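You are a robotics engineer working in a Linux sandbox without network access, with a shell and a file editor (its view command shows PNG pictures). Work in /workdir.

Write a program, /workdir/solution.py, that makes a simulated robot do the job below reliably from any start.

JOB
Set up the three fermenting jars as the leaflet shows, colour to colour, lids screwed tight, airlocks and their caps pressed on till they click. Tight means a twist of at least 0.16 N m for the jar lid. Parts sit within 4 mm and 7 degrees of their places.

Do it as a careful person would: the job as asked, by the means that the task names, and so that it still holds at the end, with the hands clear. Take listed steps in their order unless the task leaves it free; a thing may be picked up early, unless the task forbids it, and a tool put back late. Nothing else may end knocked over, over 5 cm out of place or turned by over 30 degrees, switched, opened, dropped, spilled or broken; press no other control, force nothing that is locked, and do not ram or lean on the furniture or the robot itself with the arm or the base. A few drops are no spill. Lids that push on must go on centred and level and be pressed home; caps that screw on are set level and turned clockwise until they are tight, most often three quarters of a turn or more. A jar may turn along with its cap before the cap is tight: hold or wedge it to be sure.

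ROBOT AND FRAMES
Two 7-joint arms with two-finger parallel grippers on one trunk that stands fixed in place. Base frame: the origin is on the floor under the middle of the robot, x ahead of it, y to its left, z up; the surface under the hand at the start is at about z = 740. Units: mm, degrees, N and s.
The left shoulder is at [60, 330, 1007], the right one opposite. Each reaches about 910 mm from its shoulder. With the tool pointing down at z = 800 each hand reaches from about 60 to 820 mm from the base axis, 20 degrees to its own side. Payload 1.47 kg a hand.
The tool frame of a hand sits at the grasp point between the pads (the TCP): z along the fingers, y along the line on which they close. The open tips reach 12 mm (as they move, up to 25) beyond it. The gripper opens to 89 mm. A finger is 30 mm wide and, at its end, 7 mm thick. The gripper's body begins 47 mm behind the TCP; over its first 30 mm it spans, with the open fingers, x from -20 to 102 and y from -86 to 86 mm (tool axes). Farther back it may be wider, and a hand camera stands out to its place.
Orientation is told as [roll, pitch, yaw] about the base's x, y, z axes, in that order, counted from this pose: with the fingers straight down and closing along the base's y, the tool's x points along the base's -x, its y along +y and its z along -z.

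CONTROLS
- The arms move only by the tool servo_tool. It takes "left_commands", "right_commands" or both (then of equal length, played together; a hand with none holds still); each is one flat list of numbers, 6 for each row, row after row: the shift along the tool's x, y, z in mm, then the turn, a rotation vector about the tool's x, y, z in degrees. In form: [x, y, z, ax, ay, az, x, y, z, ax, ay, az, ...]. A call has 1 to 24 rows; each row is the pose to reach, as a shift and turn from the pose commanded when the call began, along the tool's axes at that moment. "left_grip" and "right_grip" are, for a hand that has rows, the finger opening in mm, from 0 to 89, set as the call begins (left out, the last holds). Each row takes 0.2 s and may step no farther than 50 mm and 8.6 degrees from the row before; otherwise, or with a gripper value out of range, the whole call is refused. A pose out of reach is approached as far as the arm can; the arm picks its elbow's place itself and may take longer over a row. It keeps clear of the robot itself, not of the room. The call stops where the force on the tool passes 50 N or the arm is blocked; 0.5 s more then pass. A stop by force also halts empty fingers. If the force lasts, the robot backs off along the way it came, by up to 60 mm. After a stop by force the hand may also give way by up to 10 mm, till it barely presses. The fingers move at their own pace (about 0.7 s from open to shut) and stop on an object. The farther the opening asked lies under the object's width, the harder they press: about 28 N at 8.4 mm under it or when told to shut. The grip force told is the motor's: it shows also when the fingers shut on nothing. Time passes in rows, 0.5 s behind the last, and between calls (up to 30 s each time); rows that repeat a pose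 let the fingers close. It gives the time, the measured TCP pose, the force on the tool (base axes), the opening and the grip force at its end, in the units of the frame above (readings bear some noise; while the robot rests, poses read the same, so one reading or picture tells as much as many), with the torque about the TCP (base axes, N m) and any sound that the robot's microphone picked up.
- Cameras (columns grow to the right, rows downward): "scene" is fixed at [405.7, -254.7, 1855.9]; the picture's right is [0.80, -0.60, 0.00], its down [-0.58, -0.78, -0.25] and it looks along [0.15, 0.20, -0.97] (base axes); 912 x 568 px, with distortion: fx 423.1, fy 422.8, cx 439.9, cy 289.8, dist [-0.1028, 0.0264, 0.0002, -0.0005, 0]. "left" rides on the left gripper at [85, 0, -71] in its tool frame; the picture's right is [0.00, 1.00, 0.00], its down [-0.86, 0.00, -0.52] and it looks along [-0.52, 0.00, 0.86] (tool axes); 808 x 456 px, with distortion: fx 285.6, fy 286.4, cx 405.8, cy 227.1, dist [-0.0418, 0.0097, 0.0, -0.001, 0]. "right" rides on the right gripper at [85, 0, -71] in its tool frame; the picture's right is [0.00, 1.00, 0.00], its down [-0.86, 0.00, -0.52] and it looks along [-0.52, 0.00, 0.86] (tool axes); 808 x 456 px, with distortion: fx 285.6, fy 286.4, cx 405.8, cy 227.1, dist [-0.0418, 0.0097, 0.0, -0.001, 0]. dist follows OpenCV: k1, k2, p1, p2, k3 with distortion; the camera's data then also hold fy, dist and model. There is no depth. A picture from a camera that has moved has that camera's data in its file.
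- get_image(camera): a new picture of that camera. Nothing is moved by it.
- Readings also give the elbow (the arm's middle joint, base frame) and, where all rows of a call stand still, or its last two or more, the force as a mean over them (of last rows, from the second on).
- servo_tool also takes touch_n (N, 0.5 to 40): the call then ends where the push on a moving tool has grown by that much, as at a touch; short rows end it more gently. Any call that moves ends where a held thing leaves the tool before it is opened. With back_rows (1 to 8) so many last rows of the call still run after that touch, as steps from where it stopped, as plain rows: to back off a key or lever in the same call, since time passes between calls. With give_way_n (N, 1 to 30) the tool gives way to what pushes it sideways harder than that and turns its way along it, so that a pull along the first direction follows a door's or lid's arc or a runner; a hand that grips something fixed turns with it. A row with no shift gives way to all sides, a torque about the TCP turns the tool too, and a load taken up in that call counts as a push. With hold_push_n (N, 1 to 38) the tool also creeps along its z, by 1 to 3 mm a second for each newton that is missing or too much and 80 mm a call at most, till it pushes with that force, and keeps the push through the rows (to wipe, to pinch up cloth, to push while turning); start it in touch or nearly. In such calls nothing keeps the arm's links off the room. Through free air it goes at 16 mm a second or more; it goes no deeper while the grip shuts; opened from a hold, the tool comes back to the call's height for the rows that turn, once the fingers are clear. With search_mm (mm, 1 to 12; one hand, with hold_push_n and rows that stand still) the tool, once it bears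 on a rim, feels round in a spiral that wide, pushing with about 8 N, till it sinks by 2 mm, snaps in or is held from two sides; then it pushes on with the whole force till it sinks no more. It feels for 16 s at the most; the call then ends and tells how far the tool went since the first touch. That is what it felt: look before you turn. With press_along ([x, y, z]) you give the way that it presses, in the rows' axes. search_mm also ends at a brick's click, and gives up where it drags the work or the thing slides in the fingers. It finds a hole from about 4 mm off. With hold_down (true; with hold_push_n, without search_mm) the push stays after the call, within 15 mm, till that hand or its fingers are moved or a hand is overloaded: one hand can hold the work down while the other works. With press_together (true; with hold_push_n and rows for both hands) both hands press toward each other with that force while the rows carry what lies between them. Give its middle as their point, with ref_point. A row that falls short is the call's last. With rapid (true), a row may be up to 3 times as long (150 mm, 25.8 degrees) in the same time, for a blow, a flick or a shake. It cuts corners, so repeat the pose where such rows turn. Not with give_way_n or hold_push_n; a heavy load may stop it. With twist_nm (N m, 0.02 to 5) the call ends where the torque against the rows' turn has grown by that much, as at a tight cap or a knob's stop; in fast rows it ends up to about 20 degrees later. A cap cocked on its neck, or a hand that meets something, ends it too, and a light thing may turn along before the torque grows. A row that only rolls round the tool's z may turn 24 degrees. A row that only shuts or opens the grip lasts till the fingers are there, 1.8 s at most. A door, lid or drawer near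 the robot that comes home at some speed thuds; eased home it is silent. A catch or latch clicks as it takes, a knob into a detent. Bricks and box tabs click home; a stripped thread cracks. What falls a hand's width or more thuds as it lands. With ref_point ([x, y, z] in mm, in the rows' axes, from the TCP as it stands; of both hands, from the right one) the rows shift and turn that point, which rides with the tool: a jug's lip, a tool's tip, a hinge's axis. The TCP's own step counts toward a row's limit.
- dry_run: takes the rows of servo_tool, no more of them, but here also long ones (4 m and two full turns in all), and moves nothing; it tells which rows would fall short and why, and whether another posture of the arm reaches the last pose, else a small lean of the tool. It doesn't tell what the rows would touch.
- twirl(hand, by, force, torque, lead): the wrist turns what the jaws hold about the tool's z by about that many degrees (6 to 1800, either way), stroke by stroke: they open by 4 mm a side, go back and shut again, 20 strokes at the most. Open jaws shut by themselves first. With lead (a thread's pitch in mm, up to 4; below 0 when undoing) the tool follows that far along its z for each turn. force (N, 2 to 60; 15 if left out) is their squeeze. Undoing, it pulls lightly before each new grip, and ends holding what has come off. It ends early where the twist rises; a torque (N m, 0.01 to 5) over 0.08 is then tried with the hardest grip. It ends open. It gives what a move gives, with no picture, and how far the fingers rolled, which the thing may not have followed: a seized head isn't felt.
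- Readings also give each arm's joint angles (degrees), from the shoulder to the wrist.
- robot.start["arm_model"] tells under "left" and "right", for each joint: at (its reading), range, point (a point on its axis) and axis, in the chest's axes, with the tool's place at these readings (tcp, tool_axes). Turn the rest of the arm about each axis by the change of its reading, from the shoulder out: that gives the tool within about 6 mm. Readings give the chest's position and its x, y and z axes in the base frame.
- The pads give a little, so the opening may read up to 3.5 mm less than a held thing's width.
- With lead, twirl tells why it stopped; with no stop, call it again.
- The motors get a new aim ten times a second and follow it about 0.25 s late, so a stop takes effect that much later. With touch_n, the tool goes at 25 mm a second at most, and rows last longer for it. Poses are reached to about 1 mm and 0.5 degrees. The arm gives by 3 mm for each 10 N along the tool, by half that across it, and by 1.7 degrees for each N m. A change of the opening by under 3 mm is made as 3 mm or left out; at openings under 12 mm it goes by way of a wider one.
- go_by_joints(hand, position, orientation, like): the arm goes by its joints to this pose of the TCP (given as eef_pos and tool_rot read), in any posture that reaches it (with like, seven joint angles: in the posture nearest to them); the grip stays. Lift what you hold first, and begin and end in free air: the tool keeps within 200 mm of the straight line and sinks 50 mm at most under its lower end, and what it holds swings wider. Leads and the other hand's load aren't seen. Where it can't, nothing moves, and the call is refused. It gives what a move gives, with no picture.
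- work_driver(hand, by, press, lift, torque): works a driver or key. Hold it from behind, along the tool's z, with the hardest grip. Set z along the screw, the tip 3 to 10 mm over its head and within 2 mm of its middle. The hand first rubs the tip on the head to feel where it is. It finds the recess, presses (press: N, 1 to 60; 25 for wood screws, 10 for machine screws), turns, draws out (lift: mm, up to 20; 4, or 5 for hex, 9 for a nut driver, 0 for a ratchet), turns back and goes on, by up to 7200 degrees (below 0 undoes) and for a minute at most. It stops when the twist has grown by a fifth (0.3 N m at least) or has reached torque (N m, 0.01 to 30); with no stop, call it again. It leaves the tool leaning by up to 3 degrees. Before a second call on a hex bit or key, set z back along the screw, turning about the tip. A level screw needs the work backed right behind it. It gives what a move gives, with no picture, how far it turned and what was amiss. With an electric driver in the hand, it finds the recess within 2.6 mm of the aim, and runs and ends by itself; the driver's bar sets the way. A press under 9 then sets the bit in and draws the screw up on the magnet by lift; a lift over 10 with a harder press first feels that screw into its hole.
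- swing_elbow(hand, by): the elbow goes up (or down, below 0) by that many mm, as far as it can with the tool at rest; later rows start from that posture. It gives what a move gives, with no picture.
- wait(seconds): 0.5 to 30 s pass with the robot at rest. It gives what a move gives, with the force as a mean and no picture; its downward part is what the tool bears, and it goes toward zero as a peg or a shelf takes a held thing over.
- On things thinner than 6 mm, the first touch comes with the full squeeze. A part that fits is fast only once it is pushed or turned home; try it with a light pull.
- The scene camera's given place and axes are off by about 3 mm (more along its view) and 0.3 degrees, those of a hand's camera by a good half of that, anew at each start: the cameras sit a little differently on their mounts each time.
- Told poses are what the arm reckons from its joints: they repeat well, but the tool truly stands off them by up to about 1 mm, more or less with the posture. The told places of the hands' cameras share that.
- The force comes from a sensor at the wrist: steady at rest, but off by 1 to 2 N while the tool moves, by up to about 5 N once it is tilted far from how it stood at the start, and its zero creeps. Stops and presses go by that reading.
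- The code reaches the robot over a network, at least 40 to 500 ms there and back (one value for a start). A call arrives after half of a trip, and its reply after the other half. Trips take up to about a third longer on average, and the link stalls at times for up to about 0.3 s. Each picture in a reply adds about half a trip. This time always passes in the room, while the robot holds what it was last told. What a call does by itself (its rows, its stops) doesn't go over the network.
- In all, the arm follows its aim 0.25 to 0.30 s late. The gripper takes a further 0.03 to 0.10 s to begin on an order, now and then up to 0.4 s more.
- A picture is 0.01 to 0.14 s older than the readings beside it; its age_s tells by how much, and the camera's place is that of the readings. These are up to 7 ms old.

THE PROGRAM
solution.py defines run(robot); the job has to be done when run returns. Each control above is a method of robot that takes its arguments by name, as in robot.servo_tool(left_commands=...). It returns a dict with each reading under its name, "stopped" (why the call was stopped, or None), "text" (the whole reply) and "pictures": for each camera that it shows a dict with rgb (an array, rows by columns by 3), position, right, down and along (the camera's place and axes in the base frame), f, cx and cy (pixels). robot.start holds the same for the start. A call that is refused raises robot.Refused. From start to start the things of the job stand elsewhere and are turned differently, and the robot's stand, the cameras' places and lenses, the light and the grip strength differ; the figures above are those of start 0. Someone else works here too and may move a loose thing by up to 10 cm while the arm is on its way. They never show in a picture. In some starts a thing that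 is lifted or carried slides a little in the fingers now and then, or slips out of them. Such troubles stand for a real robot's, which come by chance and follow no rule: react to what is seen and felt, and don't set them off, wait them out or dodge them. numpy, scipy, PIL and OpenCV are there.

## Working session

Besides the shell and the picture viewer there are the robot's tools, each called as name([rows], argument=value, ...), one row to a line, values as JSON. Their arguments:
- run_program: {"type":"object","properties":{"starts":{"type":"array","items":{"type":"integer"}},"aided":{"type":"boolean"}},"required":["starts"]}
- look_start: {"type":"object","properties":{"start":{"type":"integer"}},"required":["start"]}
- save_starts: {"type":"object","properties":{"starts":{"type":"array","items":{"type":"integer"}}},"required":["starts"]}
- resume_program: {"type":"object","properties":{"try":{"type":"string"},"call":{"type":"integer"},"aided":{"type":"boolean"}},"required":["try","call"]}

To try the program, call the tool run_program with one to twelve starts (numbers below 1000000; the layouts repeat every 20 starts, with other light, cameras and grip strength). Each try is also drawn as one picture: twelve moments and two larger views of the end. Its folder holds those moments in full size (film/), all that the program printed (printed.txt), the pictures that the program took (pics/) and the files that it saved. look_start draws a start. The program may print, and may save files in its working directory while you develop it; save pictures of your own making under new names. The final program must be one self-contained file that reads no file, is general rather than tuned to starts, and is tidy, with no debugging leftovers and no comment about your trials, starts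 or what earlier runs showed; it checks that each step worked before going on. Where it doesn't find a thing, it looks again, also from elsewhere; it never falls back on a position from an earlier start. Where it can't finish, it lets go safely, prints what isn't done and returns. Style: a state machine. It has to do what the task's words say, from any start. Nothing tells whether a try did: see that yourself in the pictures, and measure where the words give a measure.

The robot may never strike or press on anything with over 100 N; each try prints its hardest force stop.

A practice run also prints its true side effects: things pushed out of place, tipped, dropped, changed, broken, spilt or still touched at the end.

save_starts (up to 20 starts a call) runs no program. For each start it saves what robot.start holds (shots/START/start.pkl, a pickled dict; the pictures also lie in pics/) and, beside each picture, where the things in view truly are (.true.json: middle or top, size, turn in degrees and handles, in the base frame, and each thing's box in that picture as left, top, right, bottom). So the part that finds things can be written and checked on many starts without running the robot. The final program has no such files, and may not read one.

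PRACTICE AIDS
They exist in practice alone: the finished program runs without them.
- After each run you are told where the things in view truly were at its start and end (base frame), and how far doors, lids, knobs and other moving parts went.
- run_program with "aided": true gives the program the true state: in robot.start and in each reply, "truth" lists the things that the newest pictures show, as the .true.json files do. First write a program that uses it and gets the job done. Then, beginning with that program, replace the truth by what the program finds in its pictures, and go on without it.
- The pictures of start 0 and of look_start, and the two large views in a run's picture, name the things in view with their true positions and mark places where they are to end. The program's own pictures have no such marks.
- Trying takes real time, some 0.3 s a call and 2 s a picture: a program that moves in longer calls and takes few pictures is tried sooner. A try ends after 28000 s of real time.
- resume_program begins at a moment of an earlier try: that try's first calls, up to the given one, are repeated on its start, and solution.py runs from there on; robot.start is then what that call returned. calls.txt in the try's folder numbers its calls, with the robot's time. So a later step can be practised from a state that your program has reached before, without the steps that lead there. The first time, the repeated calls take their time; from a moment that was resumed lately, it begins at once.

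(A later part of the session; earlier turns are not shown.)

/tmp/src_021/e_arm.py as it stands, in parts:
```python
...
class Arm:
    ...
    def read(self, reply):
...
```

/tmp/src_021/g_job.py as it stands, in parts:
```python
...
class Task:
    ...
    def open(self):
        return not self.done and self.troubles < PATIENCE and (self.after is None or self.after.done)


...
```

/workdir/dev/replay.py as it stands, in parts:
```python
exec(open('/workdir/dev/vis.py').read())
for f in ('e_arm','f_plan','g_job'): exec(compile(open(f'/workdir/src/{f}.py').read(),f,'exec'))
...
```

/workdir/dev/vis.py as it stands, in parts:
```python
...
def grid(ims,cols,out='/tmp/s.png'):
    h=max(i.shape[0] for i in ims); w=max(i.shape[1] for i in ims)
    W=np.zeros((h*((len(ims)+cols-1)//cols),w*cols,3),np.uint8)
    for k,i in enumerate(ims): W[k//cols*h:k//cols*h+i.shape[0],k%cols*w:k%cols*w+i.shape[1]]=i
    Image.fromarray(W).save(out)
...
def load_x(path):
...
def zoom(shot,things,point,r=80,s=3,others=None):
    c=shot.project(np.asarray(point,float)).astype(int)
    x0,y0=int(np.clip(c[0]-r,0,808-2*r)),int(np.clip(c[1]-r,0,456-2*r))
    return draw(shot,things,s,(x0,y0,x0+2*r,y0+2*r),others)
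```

run_program(starts=[20,38,41,42,43,44,45,47,48,49,50,52])

```text
start 20: the program ran to its end; ended at 993 s after 414 calls; force stops 0; side effects: none; picture: runs/021_start20/film.png
truly, at the start (base frame, mm): jar stand middle [620.0, -50.0, 755.0], turned -99.0 degrees; cabbage jar middle [674.0, 202.0, 778.0], turned 33.0 degrees; pickling weight middle [445.0, 96.0, 752.0], turned 11.0 degrees; airlock bell middle [882.0, -367.0, 755.0], turned -69.0 degrees; beetroot jar middle [691.0, 446.0, 778.0], turned -64.0 degrees; pickling weight middle [430.0, -23.0, 752.0], turned 109.0 degrees; airlock bell middle [616.0, -413.0, 755.0], turned -128.0 degrees; carrot jar middle [758.0, -1.0, 778.0], turned -42.0 degrees; pickling weight middle [558.0, 293.0, 752.0], turned -50.0 degrees; airlock bell middle [664.0, -436.0, 755.0], turned 3.0 degrees; wooden tamper middle [753.0, -96.0, 799.0], turned -30.0 degrees; date slate middle [775.0, 145.0, 770.0], turned 38.0 degrees; jar lid middle [502.0, 183.0, 751.0], turned -68.0 degrees; airlock cup middle [462.0, -120.0, 757.0], turned 176.0 degrees; airlock cap middle [471.0, -298.0, 746.0], turned 0.0 degrees; jar lid middle [825.0, 307.0, 751.0], turned 68.0 degrees
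truly, at the end (base frame, mm): jar stand middle [620.0, -50.0, 755.0], turned -99.0 degrees; cabbage jar middle [637.0, 25.0, 790.0], turned -8.0 degrees; pickling weight middle [615.0, -127.0, 812.0], turned -34.0 degrees; beetroot jar middle [625.0, -51.0, 790.0], turned 171.0 degrees; carrot jar middle [614.0, -126.0, 790.0], turned -98.0 degrees; pickling weight middle [638.0, 28.0, 812.0], turned -81.0 degrees; wooden tamper middle [604.0, -186.0, 811.0], turned 28.0 degrees; date slate middle [646.0, 85.0, 782.0], turned -99.0 degrees; jar lid middle [637.0, 25.0, 828.0], turned 161.0 degrees; airlock cup middle [637.0, 25.0, 865.0], turned -62.0 degrees; airlock cap middle [637.0, 25.0, 898.0], turned -18.0 degrees; jar lid middle [625.0, -51.0, 828.0], turned -93.0 degrees; airlock cup middle [625.0, -51.0, 865.0], turned -93.0 degrees; airlock cap middle [625.0, -51.0, 898.0], turned -23.0 degrees; jar lid middle [614.0, -126.0, 827.0], turned -63.0 degrees; airlock cup middle [614.0, -126.0, 865.0], turned -146.0 degrees
286 Trouble: something is in the way of taking the green lid
636 Trouble: the right arm did not get there (stopped in row 10 (right hand): the held thing l

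start 38: the program ran to its end; ended at 953 s after 374 calls; force stops 0; side effects: none; picture: runs/021_start38/film.png
truly, at the start (base frame, mm): jar stand middle [569.0, 68.0, 755.0], turned -91.0 degrees; cabbage jar middle [638.0, 346.0, 778.0], turned 93.0 degrees; pickling weight middle [548.0, 566.0, 752.0], turned -101.0 degrees; airlock bell middle [479.0, 92.0, 755.0], turned -150.0 degrees; beetroot jar middle [707.0, 477.0, 778.0], turned -175.0 degrees; pickling weight middle [686.0, 266.0, 752.0], turned 35.0 degrees; airlock bell middle [560.0, -159.0, 755.0], turned 99.0 degrees; carrot jar middle [778.0, 91.0, 778.0], turned 114.0 degrees; pickling weight middle [914.0, 399.0, 752.0], turned -3.0 degrees; airlock bell middle [531.0, -283.0, 755.0], turned -43.0 degrees; wooden tamper middle [657.0, 84.0, 799.0], turned -15.0 degrees; date slate middle [661.0, 8.0, 770.0], turned -121.0 degrees; jar lid middle [426.0, 174.0, 751.0], turned 161.0 degrees; airlock cup middle [409.0, -31.0, 757.0], turned 105.0 degrees; airlock cap middle [619.0, -182.0, 746.0], turned -145.0 degrees; jar lid middle [723.0, 345.0, 751.0], turned 78.0 degrees
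truly, at the end (base frame, mm): jar stand middle [570.0, 68.0, 755.0], turned -91.0 degrees; cabbage jar middle [577.0, 143.0, 790.0], turned 90.0 degrees; beetroot jar middle [575.0, 68.0, 790.0], turned 0.0 degrees; carrot jar middle [574.0, -8.0, 790.0], turned 0.0 degrees; pickling weight middle [574.0, -7.0, 812.0], turned -123.0 degrees; wooden tamper middle [572.0, -69.0, 811.0], turned -99.0 degrees; date slate middle [577.0, 206.0, 782.0], turned -91.0 degrees; jar lid middle [577.0, 143.0, 828.0], turned 65.0 degrees; airlock cup middle [577.0, 143.0, 865.0], turned -62.0 degrees; airlock cap middle [577.0, 143.0, 898.0], turned 162.0 degrees; jar lid middle [575.0, 68.0, 827.0], turned -72.0 degrees; airlock cup middle [575.0, 68.0, 865.0], turned -60.0 degrees; airlock cap middle [575.0, 68.0, 898.0], turned 6.0 degrees; jar lid middle [574.0, -8.0, 827.0], turned 88.0 degrees; airlock cup middle [574.0, -8.0, 865.0], turned -61.0 degrees; airlock cap middle [574.0, -8.0, 898.0], turned -109.0 degrees
136 Trouble: the cabbage jar, or something beside it, has been moved

start 41: the program ran to its end; ended at 867 s after 375 calls; force stops 0; side effects: none; picture: runs/021_start41/film.png
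truly, at the start (base frame, mm): jar stand middle [590.0, -100.0, 755.0], turned -90.0 degrees; cabbage jar middle [861.0, 293.0, 778.0], turned -110.0 degrees; pickling weight middle [743.0, 131.0, 752.0], turned -48.0 degrees; airlock bell middle [805.0, -324.0, 755.0], turned 45.0 degrees; beetroot jar middle [718.0, 305.0, 778.0], turned -52.0 degrees; pickling weight middle [487.0, -19.0, 752.0], turned 151.0 degrees; airlock bell middle [783.0, -495.0, 755.0], turned 142.0 degrees; carrot jar middle [429.0, 80.0, 778.0], turned -157.0 degrees; pickling weight middle [658.0, 145.0, 752.0], turned -124.0 degrees; airlock bell middle [825.0, -505.0, 755.0], turned -137.0 degrees; wooden tamper middle [607.0, -430.0, 799.0], turned 144.0 degrees; date slate middle [492.0, -92.0, 770.0], turned -74.0 degrees; jar lid middle [528.0, 209.0, 751.0], turned -76.0 degrees; airlock cup middle [406.0, -284.0, 757.0], turned -105.0 degrees; airlock cap middle [502.0, -531.0, 746.0], turned 172.0 degrees; jar lid middle [724.0, -63.0, 751.0], turned -49.0 degrees
truly, at the end (base frame, mm): jar stand middle [590.0, -100.0, 755.0], turned -90.0 degrees; cabbage jar middle [595.0, -23.0, 790.0], turned -180.0 degrees; pickling weight middle [598.0, -179.0, 812.0], turned -117.0 degrees; beetroot jar middle [596.0, -100.0, 790.0], turned -180.0 degrees; pickling weight middle [592.0, -23.0, 812.0], turned 116.0 degrees; carrot jar middle [596.0, -177.0, 790.0], turned -180.0 degrees; pickling weight middle [596.0, -100.0, 812.0], turned -88.0 degrees; wooden tamper middle [595.0, -236.0, 811.0], turned 77.0 degrees; date slate middle [596.0, 39.0, 782.0], turned -89.0 degrees; jar lid middle [595.0, -23.0, 828.0], turned 151.0 degrees; airlock cup middle [595.0, -23.0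, 865.0], turned 151.0 degrees; airlock cap middle [595.0, -23.0, 898.0], turned -137.0 degrees; jar lid middle [596.0, -100.0, 828.0], turned -31.0 degrees; airlock cup middle [596.0, -100.0, 865.0], turned -61.0 degrees; airlock cap middle [596.0, -100.0, 898.0], turned -18.0 degrees; jar lid middle [596.0, -177.0, 828.0], turned 83.0 degrees
246 Trouble: the fingers missed the weight
250 Trouble: the weight, or something beside it, has been moved
637 Trouble: the right arm did not get there (stopped in row 6 (right hand): the held thing le

start 42: the program ran to its end; ended at 1026 s after 453 calls; force stops 0; side effects: none; picture: runs/021_start42/film.png
truly, at the start (base frame, mm): jar stand middle [581.0, -142.0, 755.0], turned -91.0 degrees; cabbage jar middle [716.0, 230.0, 778.0], turned -1.0 degrees; pickling weight middle [759.0, -90.0, 752.0], turned -83.0 degrees; airlock bell middle [473.0, -585.0, 755.0], turned 157.0 degrees; beetroot jar middle [631.0, 306.0, 778.0], turned -159.0 degrees; pickling weight middle [533.0, 342.0, 752.0], turned 145.0 degrees; airlock bell middle [490.0, -214.0, 755.0], turned 138.0 degrees; carrot jar middle [640.0, 142.0, 778.0], turned 5.0 degrees; pickling weight middle [897.0, 235.0, 752.0], turned -1.0 degrees; airlock bell middle [703.0, -157.0, 755.0], turned 10.0 degrees; wooden tamper middle [465.0, -347.0, 799.0], turned 83.0 degrees; date slate middle [780.0, -23.0, 770.0], turned -50.0 degrees; jar lid middle [740.0, 144.0, 751.0], turned 57.0 degrees; airlock cup middle [381.0, -299.0, 757.0], turned -98.0 degrees; airlock cap middle [533.0, -481.0, 746.0], turned -143.0 degrees; jar lid middle [673.0, 51.0, 751.0], turned -177.0 degrees
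truly, at the end (base frame, mm): jar stand middle [582.0, -141.0, 755.0], turned -92.0 degrees; cabbage jar middle [589.0, -65.0, 790.0], turned -2.0 degrees; pickling weight middle [587.0, -67.0, 812.0], turned -87.0 degrees; beetroot jar middle [587.0, -141.0, 790.0], turned 88.0 degrees; carrot jar middle [585.0, -217.0, 790.0], turned 89.0 degrees; wooden tamper middle [583.0, -278.0, 811.0], turned 7.0 degrees; date slate middle [591.0, -4.0, 782.0], turned -92.0 degrees; jar lid middle [589.0, -65.0, 827.0], turned -79.0 degrees; airlock cup middle [589.0, -65.0, 865.0], turned -69.0 degrees; airlock cap middle [589.0, -65.0, 898.0], turned -98.0 degrees; jar lid middle [587.0, -141.0, 828.0], turned 177.0 degrees; airlock cup middle [587.0, -141.0, 865.0], turned 54.0 degrees; airlock cap middle [587.0, -141.0, 898.0], turned 135.0 degrees; jar lid middle [585.0, -217.0, 828.0], turned 61.0 degrees; airlock cup middle [585.0, -217.0, 865.0], turned -73.0 degrees; airlock cap middle [585.0, -217.0, 898.0], turned -29.0 degrees
164 Trouble: the left arm did not get there (stopped in row 7 (left hand): the held thing left
265 Trouble: the left arm did not get there (stopped in row 4 (left hand): the held thing left
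300 Trouble: the fingers missed the weight
305 Trouble: the weight, or something beside it, has been moved
683 Trouble: the purple airlock, or something beside it, has been moved

start 43: the program ran to its end; ended at 1353 s after 564 calls; force stops 0; side effects: none; picture: runs/021_start43/film.png
truly, at the start (base frame, mm): jar stand middle [595.0, 102.0, 755.0], turned -91.0 degrees; cabbage jar middle [590.0, 363.0, 778.0], turned 169.0 degrees; pickling weight middle [341.0, 147.0, 752.0], turned 16.0 degrees; airlock bell middle [796.0, -105.0, 755.0], turned 119.0 degrees; beetroot jar middle [694.0, 238.0, 778.0], turned -99.0 degrees; pickling weight middle [701.0, 403.0, 752.0], turned 75.0 degrees; airlock bell middle [671.0, -562.0, 755.0], turned 164.0 degrees; carrot jar middle [792.0, 361.0, 778.0], turned 8.0 degrees; pickling weight middle [692.0, 317.0, 752.0], turned 178.0 degrees; airlock bell middle [628.0, -323.0, 755.0], turned -136.0 degrees; wooden tamper middle [717.0, -98.0, 799.0], turned -8.0 degrees; date slate middle [655.0, -142.0, 770.0], turned -55.0 degrees; jar lid middle [561.0, 440.0, 751.0], turned -180.0 degrees; airlock cup middle [423.0, -279.0, 757.0], turned 88.0 degrees; airlock cap middle [806.0, -307.0, 746.0], turned -97.0 degrees; jar lid middle [755.0, 154.0, 751.0], turned 12.0 degrees
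truly, at the end (base frame, mm): jar stand middle [595.0, 102.0, 755.0], turned -91.0 degrees; cabbage jar middle [603.0, 177.0, 790.0], turned 179.0 degrees; beetroot jar middle [601.0, 101.0, 790.0], turned 180.0 degrees; carrot jar middle [599.0, 26.0, 790.0], turned -91.0 degrees; wooden tamper middle [597.0, -34.0, 811.0], turned -115.0 degrees; date slate middle [604.0, 240.0, 782.0], turned 89.0 degrees; jar lid middle [603.0, 177.0, 827.0], turned 12.0 degrees; airlock cup middle [603.0, 177.0, 865.0], turned 73.0 degrees; airlock cap middle [603.0, 177.0, 898.0], turned -26.0 degrees; jar lid middle [601.0, 101.0, 827.0], turned -109.0 degrees; airlock cup middle [601.0, 101.0, 865.0], turned -129.0 degrees; airlock cap middle [601.0, 101.0, 898.0], turned 40.0 degrees; jar lid middle [599.0, 26.0, 827.0], turned -116.0 degrees; airlock cup middle [599.0, 26.0, 865.0], turned -97.0 degrees; airlock cap middle [599.0, 26.0, 898.0], turned 90.0 degrees; drying block middle [696.0, -378.0, 748.0], turned -94.0 degrees
507 Trouble: the green airlock does not go in
518 Trouble: the green airlock has slid in the fingers
947 Trouble: the left arm did not get there (stopped in row 5 (left hand): the held thing left
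994 Trouble: the right arm did not get there (stopped in row 6 (right hand): the held thing le
1055 Trouble: the fingers missed the slate
1076 Trouble: the fingers missed the slate
1172 Trouble: the right arm did not get there (stopped in row 5 (right hand): the held thing le
1216 Trouble: the tamper has slid in the fingers

start 44: the program ran to its end; ended at 986 s after 382 calls; force stops 0; side effects: none; picture: runs/021_start44/film.png
truly, at the start (base frame, mm): jar stand middle [521.0, 27.0, 755.0], turned 4.0 degrees; cabbage jar middle [593.0, 169.0, 778.0], turned 70.0 degrees; pickling weight middle [510.0, 158.0, 752.0], turned -56.0 degrees; airlock bell middle [566.0, -503.0, 755.0], turned -63.0 degrees; beetroot jar middle [763.0, 389.0, 778.0], turned 143.0 degrees; pickling weight middle [606.0, 278.0, 752.0], turned -79.0 degrees; airlock bell middle [589.0, -226.0, 755.0], turned 153.0 degrees; carrot jar middle [662.0, 436.0, 778.0], turned 146.0 degrees; pickling weight middle [796.0, 190.0, 752.0], turned -166.0 degrees; airlock bell middle [774.0, -60.0, 755.0], turned -162.0 degrees; wooden tamper middle [624.0, -289.0, 799.0], turned -63.0 degrees; date slate middle [730.0, 191.0, 770.0], turned 125.0 degrees; jar lid middle [450.0, 375.0, 751.0], turned -114.0 degrees; airlock cup middle [626.0, -90.0, 757.0], turned 129.0 degrees; airlock cap middle [470.0, -307.0, 746.0], turned -44.0 degrees; jar lid middle [521.0, 255.0, 751.0], turned 90.0 degrees
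truly, at the end (base frame, mm): jar stand middle [521.0, 27.0, 755.0], turned 3.0 degrees; cabbage jar middle [446.0, 29.0, 790.0], turned 93.0 degrees; pickling weight middle [520.0, 29.0, 812.0], turned -68.0 degrees; beetroot jar middle [522.0, 32.0, 790.0], turned -177.0 degrees; carrot jar middle [597.0, 37.0, 790.0], turned 94.0 degrees; pickling weight middle [448.0, 30.0, 812.0], turned 81.0 degrees; wooden tamper middle [657.0, 40.0, 811.0], turned -68.0 degrees; date slate middle [384.0, 24.0, 782.0], turned -177.0 degrees; jar lid middle [446.0, 29.0, 828.0], turned 113.0 degrees; airlock cup middle [446.0, 29.0, 865.0], turned -84.0 degrees; airlock cap middle [446.0, 29.0, 898.0], turned 14.0 degrees; jar lid middle [522.0, 32.0, 828.0], turned -18.0 degrees; airlock cup middle [522.0, 32.0, 865.0], turned -88.0 degrees; airlock cap middle [522.0, 32.0, 898.0], turned -141.0 degrees; jar lid middle [597.0, 37.0, 828.0], turned -114.0 degrees; airlock cup middle [597.0, 37.0, 865.0], turned -64.0 degrees
150 Trouble: the left arm did not get there (stopped in row 5 (left hand): the held thing left

start 45: the program ran to its end; ended at 1053 s after 381 calls; force stops 0; side effects: none; picture: runs/021_start45/film.png
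truly, at the start (base frame, mm): jar stand middle [579.0, -193.0, 755.0], turned -92.0 degrees; cabbage jar middle [667.0, 85.0, 778.0], turned -118.0 degrees; pickling weight middle [466.0, 95.0, 752.0], turned 117.0 degrees; airlock bell middle [708.0, -74.0, 755.0], turned 18.0 degrees; beetroot jar middle [660.0, 346.0, 778.0], turned -85.0 degrees; pickling weight middle [476.0, -20.0, 752.0], turned 78.0 degrees; airlock bell middle [643.0, -563.0, 755.0], turned -162.0 degrees; carrot jar middle [865.0, 225.0, 778.0], turned -133.0 degrees; pickling weight middle [418.0, 211.0, 752.0], turned -29.0 degrees; airlock bell middle [471.0, -464.0, 755.0], turned -93.0 degrees; wooden tamper middle [672.0, -128.0, 799.0], turned -96.0 degrees; date slate middle [791.0, -375.0, 770.0], turned -44.0 degrees; jar lid middle [706.0, 212.0, 751.0], turned 168.0 degrees; airlock cup middle [507.0, -566.0, 757.0], turned -112.0 degrees; airlock cap middle [650.0, -634.0, 746.0], turned -133.0 degrees; jar lid middle [726.0, -5.0, 751.0], turned 163.0 degrees
truly, at the end (base frame, mm): jar stand middle [580.0, -193.0, 755.0], turned -93.0 degrees; cabbage jar middle [588.0, -118.0, 790.0], turned 177.0 degrees; pickling weight middle [584.0, -192.0, 812.0], turned 81.0 degrees; beetroot jar middle [585.0, -193.0, 790.0], turned -92.0 degrees; pickling weight middle [591.0, -120.0, 812.0], turned 52.0 degrees; carrot jar middle [581.0, -270.0, 790.0], turned 178.0 degrees; wooden tamper middle [578.0, -329.0, 811.0], turned 171.0 degrees; date slate middle [592.0, -55.0, 782.0], turned -93.0 degrees; jar lid middle [588.0, -118.0, 828.0], turned 26.0 degrees; airlock cup middle [588.0, -118.0, 865.0], turned -56.0 degrees; airlock cap middle [588.0, -118.0, 898.0],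 turned -84.0 degrees; jar lid middle [585.0, -193.0, 827.0], turned 117.0 degrees; airlock cup middle [585.0, -193.0, 865.0], turned -65.0 degrees; airlock cap middle [585.0, -193.0, 898.0], turned -149.0 degrees; jar lid middle [581.0, -270.0, 827.0], turned -64.0 degrees; airlock cup middle [581.0, -270.0, 865.0], turned -63.0 degrees

start 47: the program ran to its end; ended at 934 s after 382 calls; force stops 0; side effects: none; picture: runs/021_start47/film.png
truly, at the start (base frame, mm): jar stand middle [507.0, -60.0, 755.0], turned -94.0 degrees; cabbage jar middle [538.0, 434.0, 778.0], turned -78.0 degrees; pickling weight middle [645.0, -96.0, 752.0], turned -77.0 degrees; airlock bell middle [565.0, -362.0, 755.0], turned -140.0 degrees; beetroot jar middle [598.0, 259.0, 778.0], turned 133.0 degrees; pickling weight middle [754.0, 303.0, 752.0], turned -55.0 degrees; airlock bell middle [594.0, -174.0, 755.0], turned -6.0 degrees; carrot jar middle [751.0, 199.0, 778.0], turned -79.0 degrees; pickling weight middle [368.0, 216.0, 752.0], turned -143.0 degrees; airlock bell middle [500.0, -451.0, 755.0], turned -147.0 degrees; wooden tamper middle [599.0, 133.0, 799.0], turned -90.0 degrees; date slate middle [787.0, -264.0, 770.0], turned 48.0 degrees; jar lid middle [722.0, 404.0, 751.0], turned -109.0 degrees; airlock cup middle [668.0, -301.0, 757.0], turned 91.0 degrees; airlock cap middle [805.0, -366.0, 746.0], turned 170.0 degrees; jar lid middle [739.0, 82.0, 751.0], turned -149.0 degrees
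truly, at the end (base frame, mm): jar stand middle [507.0, -60.0, 755.0], turned -95.0 degrees; cabbage jar middle [518.0, 15.0, 790.0], turned -94.0 degrees; pickling weight middle [516.0, 13.0, 812.0], turned -33.0 degrees; beetroot jar middle [512.0, -61.0, 790.0], turned 85.0 degrees; pickling weight middle [509.0, -62.0, 812.0], turned -112.0 degrees; carrot jar middle [504.0, -137.0, 790.0], turned 175.0 degrees; pickling weight middle [504.0, -137.0, 812.0], turned 169.0 degrees; wooden tamper middle [500.0, -196.0, 811.0], turned -163.0 degrees; date slate middle [523.0, 78.0, 782.0], turned -95.0 degrees; jar lid middle [518.0, 15.0, 828.0], turned 101.0 degrees; airlock cup middle [518.0, 15.0, 865.0], turned -60.0 degrees; airlock cap middle [518.0, 15.0, 898.0], turned -98.0 degrees; jar lid middle [512.0, -61.0, 828.0], turned 69.0 degrees; airlock cup middle [512.0, -61.0, 865.0], turned -40.0 degrees; airlock cap middle [512.0, -61.0, 898.0], turned 136.0 degrees; jar lid middle [504.0, -137.0, 828.0], turned -115.0 degrees

start 48: the program ran to its end; ended at 871 s after 378 calls; force stops 0; side effects: none; picture: runs/021_start48/film.png
truly, at the start (base frame, mm): jar stand middle [533.0, -67.0, 755.0], turned -94.0 degrees; cabbage jar middle [738.0, -47.0, 778.0], turned 35.0 degrees; pickling weight middle [681.0, 57.0, 752.0], turned -29.0 degrees; airlock bell middle [744.0, -191.0, 755.0], turned -54.0 degrees; beetroot jar middle [610.0, 171.0, 778.0], turned -69.0 degrees; pickling weight middle [539.0, 278.0, 752.0], turned 57.0 degrees; airlock bell middle [745.0, -115.0, 755.0], turned 156.0 degrees; carrot jar middle [664.0, 447.0, 778.0], turned -20.0 degrees; pickling weight middle [470.0, 198.0, 752.0],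 turned -139.0 degrees; airlock bell middle [640.0, -392.0, 755.0], turned -151.0 degrees; wooden tamper middle [431.0, -169.0, 799.0], turned 116.0 degrees; date slate middle [737.0, 249.0, 770.0], turned -91.0 degrees; jar lid middle [625.0, 267.0, 751.0], turned -112.0 degrees; airlock cup middle [655.0, -170.0, 757.0], turned -81.0 degrees; airlock cap middle [841.0, -472.0, 746.0], turned -99.0 degrees; jar lid middle [876.0, 260.0, 751.0], turned 167.0 degrees
truly, at the end (base frame, mm): jar stand middle [533.0, -67.0, 755.0], turned -95.0 degrees; cabbage jar middle [545.0, 8.0, 790.0], turned 86.0 degrees; pickling weight middle [544.0, 9.0, 812.0], turned -90.0 degrees; beetroot jar middle [537.0, -68.0, 790.0], turned 174.0 degrees; pickling weight middle [535.0, -68.0, 812.0], turned 4.0 degrees; carrot jar middle [531.0, -143.0, 790.0], turned -94.0 degrees; pickling weight middle [532.0, -146.0, 812.0], turned 169.0 degrees; wooden tamper middle [525.0, -204.0, 811.0], turned 66.0 degrees; date slate middle [551.0, 69.0, 782.0], turned -95.0 degrees; jar lid middle [545.0, 8.0, 828.0], turned 74.0 degrees; airlock cup middle [545.0, 8.0, 865.0], turned -49.0 degrees; airlock cap middle [545.0, 8.0, 898.0], turned -27.0 degrees; jar lid middle [537.0, -68.0, 827.0], turned -4.0 degrees; airlock cup middle [537.0, -68.0, 865.0], turned -163.0 degrees; airlock cap middle [537.0, -68.0, 898.0], turned -51.0 degrees; jar lid middle [531.0, -143.0, 827.0], turned 66.0 degrees
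233 Trouble: the weight has slid in the fingers

start 49: the program ran to its end; ended at 1250 s after 595 calls; force stops 0; side effects: none; picture: runs/021_start49/film.png
truly, at the start (base frame, mm): jar stand middle [468.0, -25.0, 755.0], turned 0.0 degrees; cabbage jar middle [535.0, 293.0, 778.0], turned 144.0 degrees; pickling weight middle [795.0, 374.0, 752.0], turned -159.0 degrees; airlock bell middle [396.0, -206.0, 755.0], turned 42.0 degrees; beetroot jar middle [737.0, 109.0, 778.0], turned -70.0 degrees; pickling weight middle [642.0, 144.0, 752.0], turned 139.0 degrees; airlock bell middle [535.0, -247.0, 755.0], turned 105.0 degrees; carrot jar middle [894.0, 242.0, 778.0], turned -42.0 degrees; pickling weight middle [400.0, 350.0, 752.0], turned -27.0 degrees; airlock bell middle [519.0, -293.0, 755.0], turned -55.0 degrees; wooden tamper middle [794.0, -314.0, 799.0], turned -39.0 degrees; date slate middle [634.0, -294.0, 770.0], turned -21.0 degrees; jar lid middle [669.0, 434.0, 751.0], turned -34.0 degrees; airlock cup middle [514.0, -150.0, 757.0], turned 104.0 degrees; airlock cap middle [617.0, -462.0, 746.0], turned 22.0 degrees; jar lid middle [512.0, 94.0, 751.0], turned -105.0 degrees
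truly, at the end (base frame, mm): jar stand middle [468.0, -25.0, 755.0], turned -1.0 degrees; cabbage jar middle [393.0, -18.0, 790.0], turned 180.0 degrees; pickling weight middle [390.0, -18.0, 812.0], turned 79.0 degrees; beetroot jar middle [469.0, -20.0, 790.0], turned -91.0 degrees; pickling weight middle [547.0, -22.0, 812.0], turned 114.0 degrees; carrot jar middle [545.0, -20.0, 790.0], turned -91.0 degrees; pickling weight middle [470.0, -20.0, 812.0], turned -58.0 degrees; wooden tamper middle [794.0, -314.0, 799.0], turned -39.0 degrees; date slate middle [601.0, -29.0, 792.0], turned -150.0 degrees; jar lid middle [393.0, -18.0, 828.0], turned -166.0 degrees; airlock cup middle [393.0, -18.0, 865.0], turned -96.0 degrees; airlock cap middle [393.0, -18.0, 898.0], turned 82.0 degrees; jar lid middle [469.0, -20.0, 827.0], turned 90.0 degrees; airlock cup middle [469.0, -20.0, 865.0], turned -128.0 degrees; airlock cap middle [469.0, -20.0, 898.0], turned -15.0 degrees; jar lid middle [545.0, -20.0, 827.0], turned 52.0 degrees
590 Trouble: the purple airlock, or something beside it, has been moved
636 Trouble: the green airlock, or something beside it, has been moved
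649 Trouble: the green airlock, or something beside it, has been moved
893 Trouble: the right arm did not get there (stopped in row 17 (right hand): the held thing l
993 Trouble: the slate is gone
1221 Trouble: the right arm did not get there (None)
1223 Trouble: the right arm did not get there (None)
1225 Trouble: the right arm did not get there (None)
1226 Trouble: the right arm did not get there (None)
1228 Trouble: the right arm did not get there (None)
1230 Trouble: the right arm did not get there (None)
1232 Trouble: the right arm did not get there (None)
1233 Trouble: the right arm did not get there (None)
1235 Trouble: the right arm did not get there (None)
1237 Trouble: the right arm did not get there (None)
1238 Trouble: the right arm did not get there (None)
1240 Trouble: the right arm did not get there (None)
1242 Trouble: the right arm did not get there (None)
1244 Trouble: the right arm did not get there (None)
1246 Trouble: the right arm did not get there (None)
1247 Trouble: the right arm did not get there (None)
1249 Trouble: the right arm did not get there (None)
1250 Trouble: the right arm did not get there (None)
1250 Not done: the slate for the stand.
1250 Not done: the tamper for the stand.

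start 50: the program ran to its end; ended at 994 s after 386 calls; force stops 0; side effects: none; picture: runs/021_start50/film.png
truly, at the start (base frame, mm): jar stand middle [598.0, 1.0, 755.0], turned -89.0 degrees; cabbage jar middle [794.0, 73.0, 778.0], turned 178.0 degrees; pickling weight middle [689.0, 201.0, 752.0], turned 97.0 degrees; airlock bell middle [652.0, -315.0, 755.0], turned 0.0 degrees; beetroot jar middle [548.0, 243.0, 778.0], turned -49.0 degrees; pickling weight middle [701.0, 71.0, 752.0], turned 164.0 degrees; airlock bell middle [515.0, -187.0, 755.0], turned 15.0 degrees; carrot jar middle [637.0, 460.0, 778.0], turned -129.0 degrees; pickling weight middle [676.0, 289.0, 752.0], turned -6.0 degrees; airlock bell middle [400.0, -215.0, 755.0], turned 91.0 degrees; wooden tamper middle [696.0, -23.0, 799.0], turned -76.0 degrees; date slate middle [391.0, 98.0, 770.0], turned 1.0 degrees; jar lid middle [809.0, 361.0, 751.0], turned -93.0 degrees; airlock cup middle [548.0, -437.0, 757.0], turned -169.0 degrees; airlock cap middle [389.0, -360.0, 746.0], turned -5.0 degrees; jar lid middle [497.0, 25.0, 751.0], turned -128.0 degrees
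truly, at the end (base frame, mm): jar stand middle [598.0, 1.0, 755.0], turned -89.0 degrees; cabbage jar middle [602.0, 78.0, 790.0], turned 92.0 degrees; pickling weight middle [605.0, -75.0, 812.0], turned 60.0 degrees; beetroot jar middle [603.0, 2.0, 790.0], turned -88.0 degrees; carrot jar middle [605.0, -74.0, 790.0], turned 91.0 degrees; wooden tamper middle [605.0, -135.0, 811.0], turned 8.0 degrees; date slate middle [601.0, 139.0, 782.0], turned 91.0 degrees; jar lid middle [602.0, 78.0, 827.0], turned 89.0 degrees; airlock cup middle [602.0, 78.0, 865.0], turned 51.0 degrees; airlock cap middle [602.0, 78.0, 898.0], turned -72.0 degrees; jar lid middle [603.0, 2.0, 828.0], turned -125.0 degrees; airlock cup middle [603.0, 2.0, 865.0], turned 35.0 degrees; airlock cap middle [603.0, 2.0, 898.0], turned 55.0 degrees; jar lid middle [605.0, -74.0, 827.0], turned -133.0 degrees; airlock cup middle [605.0, -74.0, 865.0], turned 70.0 degrees; airlock cap middle [605.0, -74.0, 898.0], turned -68.0 degrees

start 52: the program ran to its end; ended at 991 s after 416 calls; force stops 0; side effects: none; picture: runs/021_start52/film.png
truly, at the start (base frame, mm): jar stand middle [486.0, -72.0, 755.0], turned 6.0 degrees; cabbage jar middle [358.0, 143.0, 778.0], turned -133.0 degrees; pickling weight middle [705.0, 73.0, 752.0], turned -87.0 degrees; airlock bell middle [648.0, -186.0, 755.0], turned -75.0 degrees; beetroot jar middle [806.0, 151.0, 778.0], turned 133.0 degrees; pickling weight middle [557.0, 376.0, 752.0], turned -128.0 degrees; airlock bell middle [649.0, -384.0, 755.0], turned 25.0 degrees; carrot jar middle [487.0, 50.0, 778.0], turned -3.0 degrees; pickling weight middle [673.0, 175.0, 752.0], turned 110.0 degrees; airlock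 bell middle [879.0, -445.0, 755.0], turned 114.0 degrees; wooden tamper middle [700.0, -97.0, 799.0], turned -57.0 degrees; date slate middle [634.0, 51.0, 770.0], turned -107.0 degrees; jar lid middle [728.0, 326.0, 751.0], turned -73.0 degrees; airlock cup middle [560.0, -469.0, 757.0], turned 173.0 degrees; airlock cap middle [579.0, -627.0, 746.0], turned -45.0 degrees; jar lid middle [579.0, 231.0, 751.0], turned -129.0 degrees
truly, at the end (base frame, mm): jar stand middle [486.0, -70.0, 755.0], turned 4.0 degrees; cabbage jar middle [410.0, -71.0, 790.0], turned -86.0 degrees; pickling weight middle [411.0, -69.0, 812.0], turned -95.0 degrees; beetroot jar middle [487.0, -66.0, 790.0], turned -176.0 degrees; pickling weight middle [487.0, -68.0, 812.0], turned -170.0 degrees; carrot jar middle [563.0, -61.0, 790.0], turned -86.0 degrees; pickling weight middle [565.0, -63.0, 812.0], turned 90.0 degrees; wooden tamper middle [623.0, -56.0, 811.0], turned -76.0 degrees; date slate middle [348.0, -75.0, 782.0], turned 4.0 degrees; jar lid middle [410.0, -71.0, 827.0], turned 172.0 degrees; airlock cup middle [410.0, -71.0, 865.0], turned 167.0 degrees; airlock cap middle [410.0, -71.0, 898.0], turned 51.0 degrees; jar lid middle [487.0, -66.0, 827.0], turned 122.0 degrees; airlock cup middle [487.0, -66.0, 865.0], turned -87.0 degrees; airlock cap middle [487.0, -66.0, 898.0], turned 150.0 degrees; jar lid middle [563.0, -61.0, 828.0], turned -123.0 degrees
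873 Trouble: the green cap does not go in
```

```bash
cd /workdir; n=$(grep -n "slate at" runs/021_start49/log.txt | head -1 | cut -d: -f1); sed -n "$n,+75p" runs/021_start49/log.txt | cut -c1-200
```

```text
== 879 cpu 59 slate at [ 633.7 -294.9  769.9] -> stand: right w 5.8 cost 1.3 leans [15, 15] psi [-22, 122]
      x79 measure slate True 0.49 moved [ 0.1  0.3 -0. ] [ 0.  -0.   0.6]
   883 approach r [ 637.  -295.8  864.5] yaw 159 lean 15 o 20.0 j [11, 39, -14, 78, 15, 78, 15]
      lower 5 from [-0.  -0.3 39.9] to [ 0.1 -0.1  0.1] touch False  F [-0.4 -0.6 -0.1] M [0.08, -0.07, -0.05] o 20.0
   889 grasp r [ 637.8 -296.1  801.3] yaw 160 lean 15 o 6.1 j [11, 44, -13, 81, 15, 72, 14]
      * ['heard: thud', 'stopped in row 17 (right hand): the held thing left the tool; the commanded pose is now the measured one']
Trouble: the right arm did not get there (stopped in row 17 (right hand): the held thing left the tool; the commanded pose is now the measured one)
   895 recover r [ 530.3 -199.6  995.1] yaw -132 lean 5 o 0.0 j [19, 5, -6, 106, 4, 73, -36]
      seek slate -
   911 search r [ 530.7 -194.2  960.1] yaw -44 lean 0 o 88.7 j [14, 4, 2, 113, 0, 63, -120]
      seek slate [ 193. -148.] 0.25 TIPPED 100
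   971 search r [ 432.8 -290.7  998.8] yaw 180 lean 0 o 88.7 j [27, -21, -18, 131, -7, 69, 12]
== 971 cpu 82 slate at [ 192.7 -148.3  748.3] -> stand: left w 45.6 cost 1.1 leans [0, 0] psi [-107, 17] VIA [ 483.6 -217.6  753.5]
      x93 measure slate False 0.00 moved [0. 0. 0.] [0. 0. 0.]
      seek slate -
Trouble: the slate is gone
   997 recover l [ 203.5 -148.7  898. ] yaw -1 lean 0 o 59.7 j [68, 10, 5, 117, -1, 53, -107]
      elbow [ 24. -57.  23. 158.  19.  78. 100.] -> [ 50. -52.   3. 158.   2.  74. 118.]
      elbow [ 52. -52.   2. 158.   2.  74. 111.] -> [ 52. -52.   2. 158.   2.  74. 111.]
      elbow [ 54. -52.  -0. 158.  -0.  74. 106.] -> [ 54. -52.  -0. 158.  -0.  74. 106.]
      elbow [ 56. -53.  -2. 159.  -2.  74. 100.] -> [ 56. -53.  -2. 159.  -1.  74. 100.]
      elbow [ 58. -53.  -3. 159.  -2.  74.  94.] -> [ 58. -53.  -3. 159.  -2.  74.  94.]
      elbow [ 59. -53.  -4. 159.  -4.  74.  88.] -> [ 59. -53.  -4. 159.  -4.  74.  89.]
      elbow [ 62. -53.  -7. 159.  -5.  74.  83.] -> [ 62. -53.  -7. 159.  -5.  74.  83.]
      elbow [ 64. -53.  -8. 159.  -6.  74.  77.] -> [ 64. -53.  -8. 159.  -6.  74.  77.]
      elbow [ 65. -53.  -9. 158.  -8.  75.  71.] -> [ 60. -53.  -5. 158.  -4.  74.  67.]
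      elbow [ 62. -53.  -6. 158.  -5.  74.  62.] -> [ 62. -53.  -6. 158.  -5.  74.  62.]
      elbow [ 63. -53.  -8. 158.  -6.  75.  56.] -> [ 63. -53.  -8. 158.  -6.  75.  56.]
      elbow [ 65. -54.  -9. 159.  -7.  75.  50.] -> [ 63. -53.  -7. 158.  -6.  74.  49.]
      elbow [ 65. -53.  -9. 158.  -7.  75.  43.] -> [ 61. -53.  -6. 159.  -5.  74.  40.]
      elbow [ 63. -53.  -7. 159.  -6.  74.  34.] -> [ 63. -53.  -7. 159.  -6.  74.  34.]
      elbow [ 65. -53.  -9. 158.  -7.  75.  28.] -> [ 62. -53.  -6. 159.  -5.  74.  26.]
      elbow [ 63. -54.  -8. 159.  -6.  74.  20.] -> [ 63. -54.  -8. 159.  -6.  74.  20.]
      elbow [ 65. -54.  -9. 159.  -8.  74.  14.] -> [ 59. -53.  -4. 159.  -3.  74.  10.]
      elbow [ 60. -53.  -6. 159.  -4.  74.   4.] -> [ 60. -53.  -6. 159.  -4.  74.   4.]
      elbow [ 62. -53.  -7. 159.  -6.  74.  -2.] -> [ 62. -53.  -7. 159.  -6.  74.  -2.]
      elbow [ 64. -54.  -9. 159.  -7.  74.  -8.] -> [ 62. -53.  -6. 159.  -5.  74. -10.]
      elbow [ 64. -54.  -8. 159.  -6.  74. -16.] -> [ 60. -53.  -5. 159.  -4.  74. -18.]
      elbow [ 62. -53.  -7. 159.  -6.  74. -24.] -> [ 62. -53.  -7. 159.  -6.  74. -24.]
      elbow [ 64. -53.  -8. 159.  -7.  75. -31.] -> [ 61. -53.  -6. 159.  -5.  74. -32.]
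      elbow [ 63. -53.  -8. 159.  -6.  74. -38.] -> [ 63. -53.  -8. 159.  -6.  74. -38.]
      elbow [ 65. -53.  -9. 158.  -8.  75. -45.] -> [ 59. -53.  -4. 159.  -4.  74. -49.]
      elbow [ 61. -53.  -6. 158.  -5.  74. -55.] -> [ 61. -53.  -6. 158.  -5.  74. -55.]
      elbow [ 63. -53.  -8. 158.  -6.  75. -61.] -> [ 63. -53.  -8. 158.  -6.  75. -61.]
      elbow [ 65. -53.  -9. 158.  -7.  75. -67.] -> [ 59. -53.  -4. 158.  -3.  74. -72.]
      elbow [ 61. -53.  -6. 158.  -5.  74. -78.] -> [ 61. -53.  -6. 158.  -5.  74. -78.]
      elbow [ 63. -53.  -7. 158.  -6.  75. -84.] -> [ 63. -53.  -7. 158.  -6.  75. -84.]
      elbow [ 65. -54.  -9. 159.  -7.  75. -90.] -> [ 58. -53.  -4. 159.  -3.  74. -94.]
      elbow [  60.  -53.   -6.  159.   -4.   74. -100.] -> [  60.  -53.   -6.  159.   -4.   74. -100.]
      elbow [  63.  -53.   -7.  159.   -6.   74. -107.] -> [  62.  -53.   -7.  159.   -6.   74. -106.]
      seek slate -
   1071 search r [ 192.6 -148.1  959.7] yaw -6 lean 0 o 88.7 j [65, -54, -9, 159, -7, 75, -113]
      elbow [  65.  -54.   -9.  159.   -7.   75. -113.] -> [  62.  -53.   -6.  159.   -5.   74. -115.]
      elbow [  58.  -54.   -7.  159.   -6.   75. -111.] -> [  58.  -54.   -7.  159.   -6.   75. -111.]
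      elbow [  55.  -54.   -7.  158.   -6.   76. -107.] -> [  55.  -54.   -7.  158.   -6.   76. -107.]
      elbow [  51.  -55.   -8.  158.   -6.   76. -103.] -> [  48.  -54.   -5.  158.   -4.   76. -106.]
      elbow [  44.  -54.   -5.  158.   -4.   76. -102.] -> [  44.  -54.   -5.  158.   -4.   76. -102.]
      elbow [ 41. -54.  -6. 157.  -5.  77. -99.] -> [ 41. -54.  -6. 157.  -5.  77. -99.]
      seek slate -
   1139 search r [ 453.9 -364.   999.4] yaw 180 lean 0 o 88.7 j [12, -16, -15, 128, -5, 68, -1]
      elbow [ 62.  40. -60.  74.  34.  84.  74.] -> [ 47.  30. -32.  75.  16.  79.  84.]
      seek slate [195. 277.] 0.20 TIPPED 100
   1200 search r [ 461.3 -280.3  999.7] yaw -180 lean 0 o 88.7 j [36, -15, -27, 126, -8, 68, 14]
== 1200 cpu 118 slate at [195.4 277.1 748.3] -> stand: right w 45.6 cost 0.9 leans [5, 5] psi [103, -46] VIA [ 485.  -215.6  753.5]
Trouble: the right arm did not get there (None)
Trouble: the right arm did not get there (None)
Trouble: the right arm did not get there (None)
Trouble: the right arm did not get there (None)
Trouble: the right arm did not get there (None)
Trouble: the right arm did not get there (None)
Trouble: the right arm did not get there (None)
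Trouble: the right arm did not get there (None)
Trouble: the right arm did not get there (None)
Trouble: the right arm did not get there (None)
Trouble: the right arm did not get there (None)
Trouble: the right arm did not get there (None)
```

View /workdir/runs/021_start49/film.png

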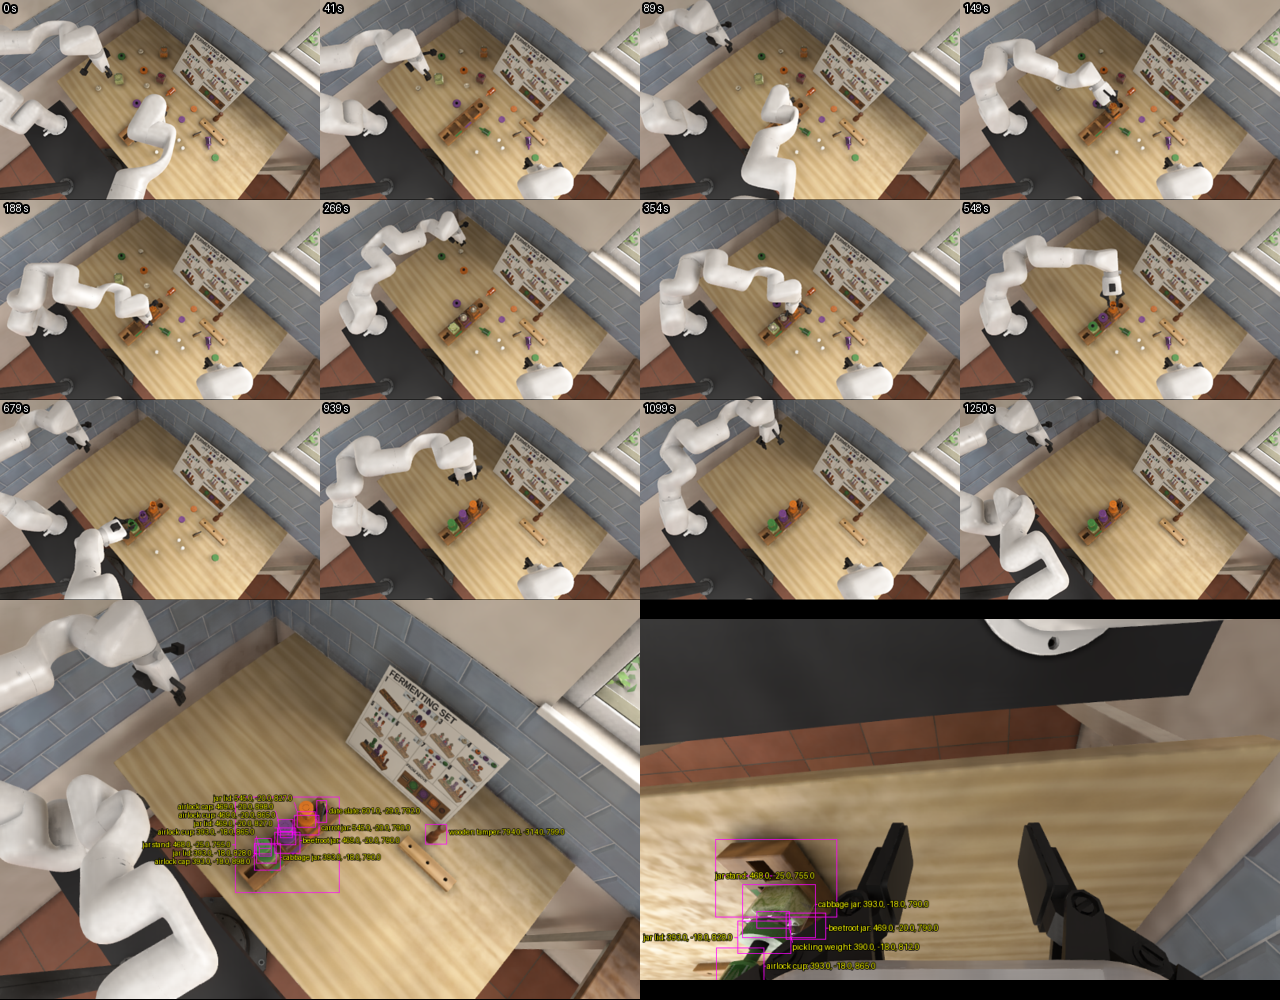

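```bash
cd /workdir; export OMP_NUM_THREADS=1; tail -22 runs/021_start49/log.txt | cut -c1-200 | tail -8; tail -42 runs/021_start49/calls.txt | head -12; cat > /tmp/j6.py <<'E'
exec(open('/workdir/dev/vis.py').read())
ims=[]
for n in (80,81,82,83,84,87,88,89):
    shot,w,d=load_x(f'/workdir/runs/021_start49/x{n:03d}')
    im=zoom(shot,[],(601,-29,792),50,4); cv2.putText(im,f"{n} {d['state']}",(5,20),0,0.7,(255,255,255),2); ims.append(im)
grid(ims,4)
E
python3 /tmp/j6.py; grep "^table" runs/021_*/log.txt | cut -c6-70
```

```text
Trouble: the right arm did not get there (None)
Trouble: the right arm did not get there (None)
Trouble: the right arm did not get there (None)
Trouble: the right arm did not get there (None)
Trouble: the right arm did not get there (None)
Trouble: the right arm did not get there (None)
Not done: the slate for the stand.
Not done: the tamper for the stand.
554 1191.1 s servo_tool
555 1192.8 s servo_tool
556 1193.0 s get_image
557 1195.8 s servo_tool
558 1195.9 s get_image
559 1199.5 s servo_tool
560 1199.6 s get_image
561 1220.1 s servo_tool
562 1221.2 s servo_tool
563 1222.0 s servo_tool
564 1222.9 s servo_tool
565 1223.8 s servo_tool
021_start20/log.txt:table [ 230. 1062. -692.  592.] cameras [[0.5
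021_start38/log.txt:table [ 226. 1066. -596.  696.] cameras [[-0.
021_start41/log.txt:table [ 234. 1062. -740.  544.] cameras [[-1.
021_start42/log.txt:table [ 226. 1066. -792.  500.] cameras [[2.8
021_start43/log.txt:table [ 222. 1062. -692.  596.] cameras [[0.0
021_start44/log.txt:table [ 226. 1062. -688.  596.] cameras [[-0.
021_start45/log.txt:table [ 226. 1062. -784.  496.] cameras [[-0.
021_start47/log.txt:table [ 226. 1058. -688.  596.] cameras [[0.3
021_start48/log.txt:table [ 222. 1066. -696.  596.] cameras [[0.7
021_start49/log.txt:table [ 226. 1062. -688.  592.] cameras [[-1.
021_start50/log.txt:table [ 226. 1062. -592.  696.] cameras [[-0.
021_start52/log.txt:table [ 222. 1062. -788.  500.] cameras [[0.5
```

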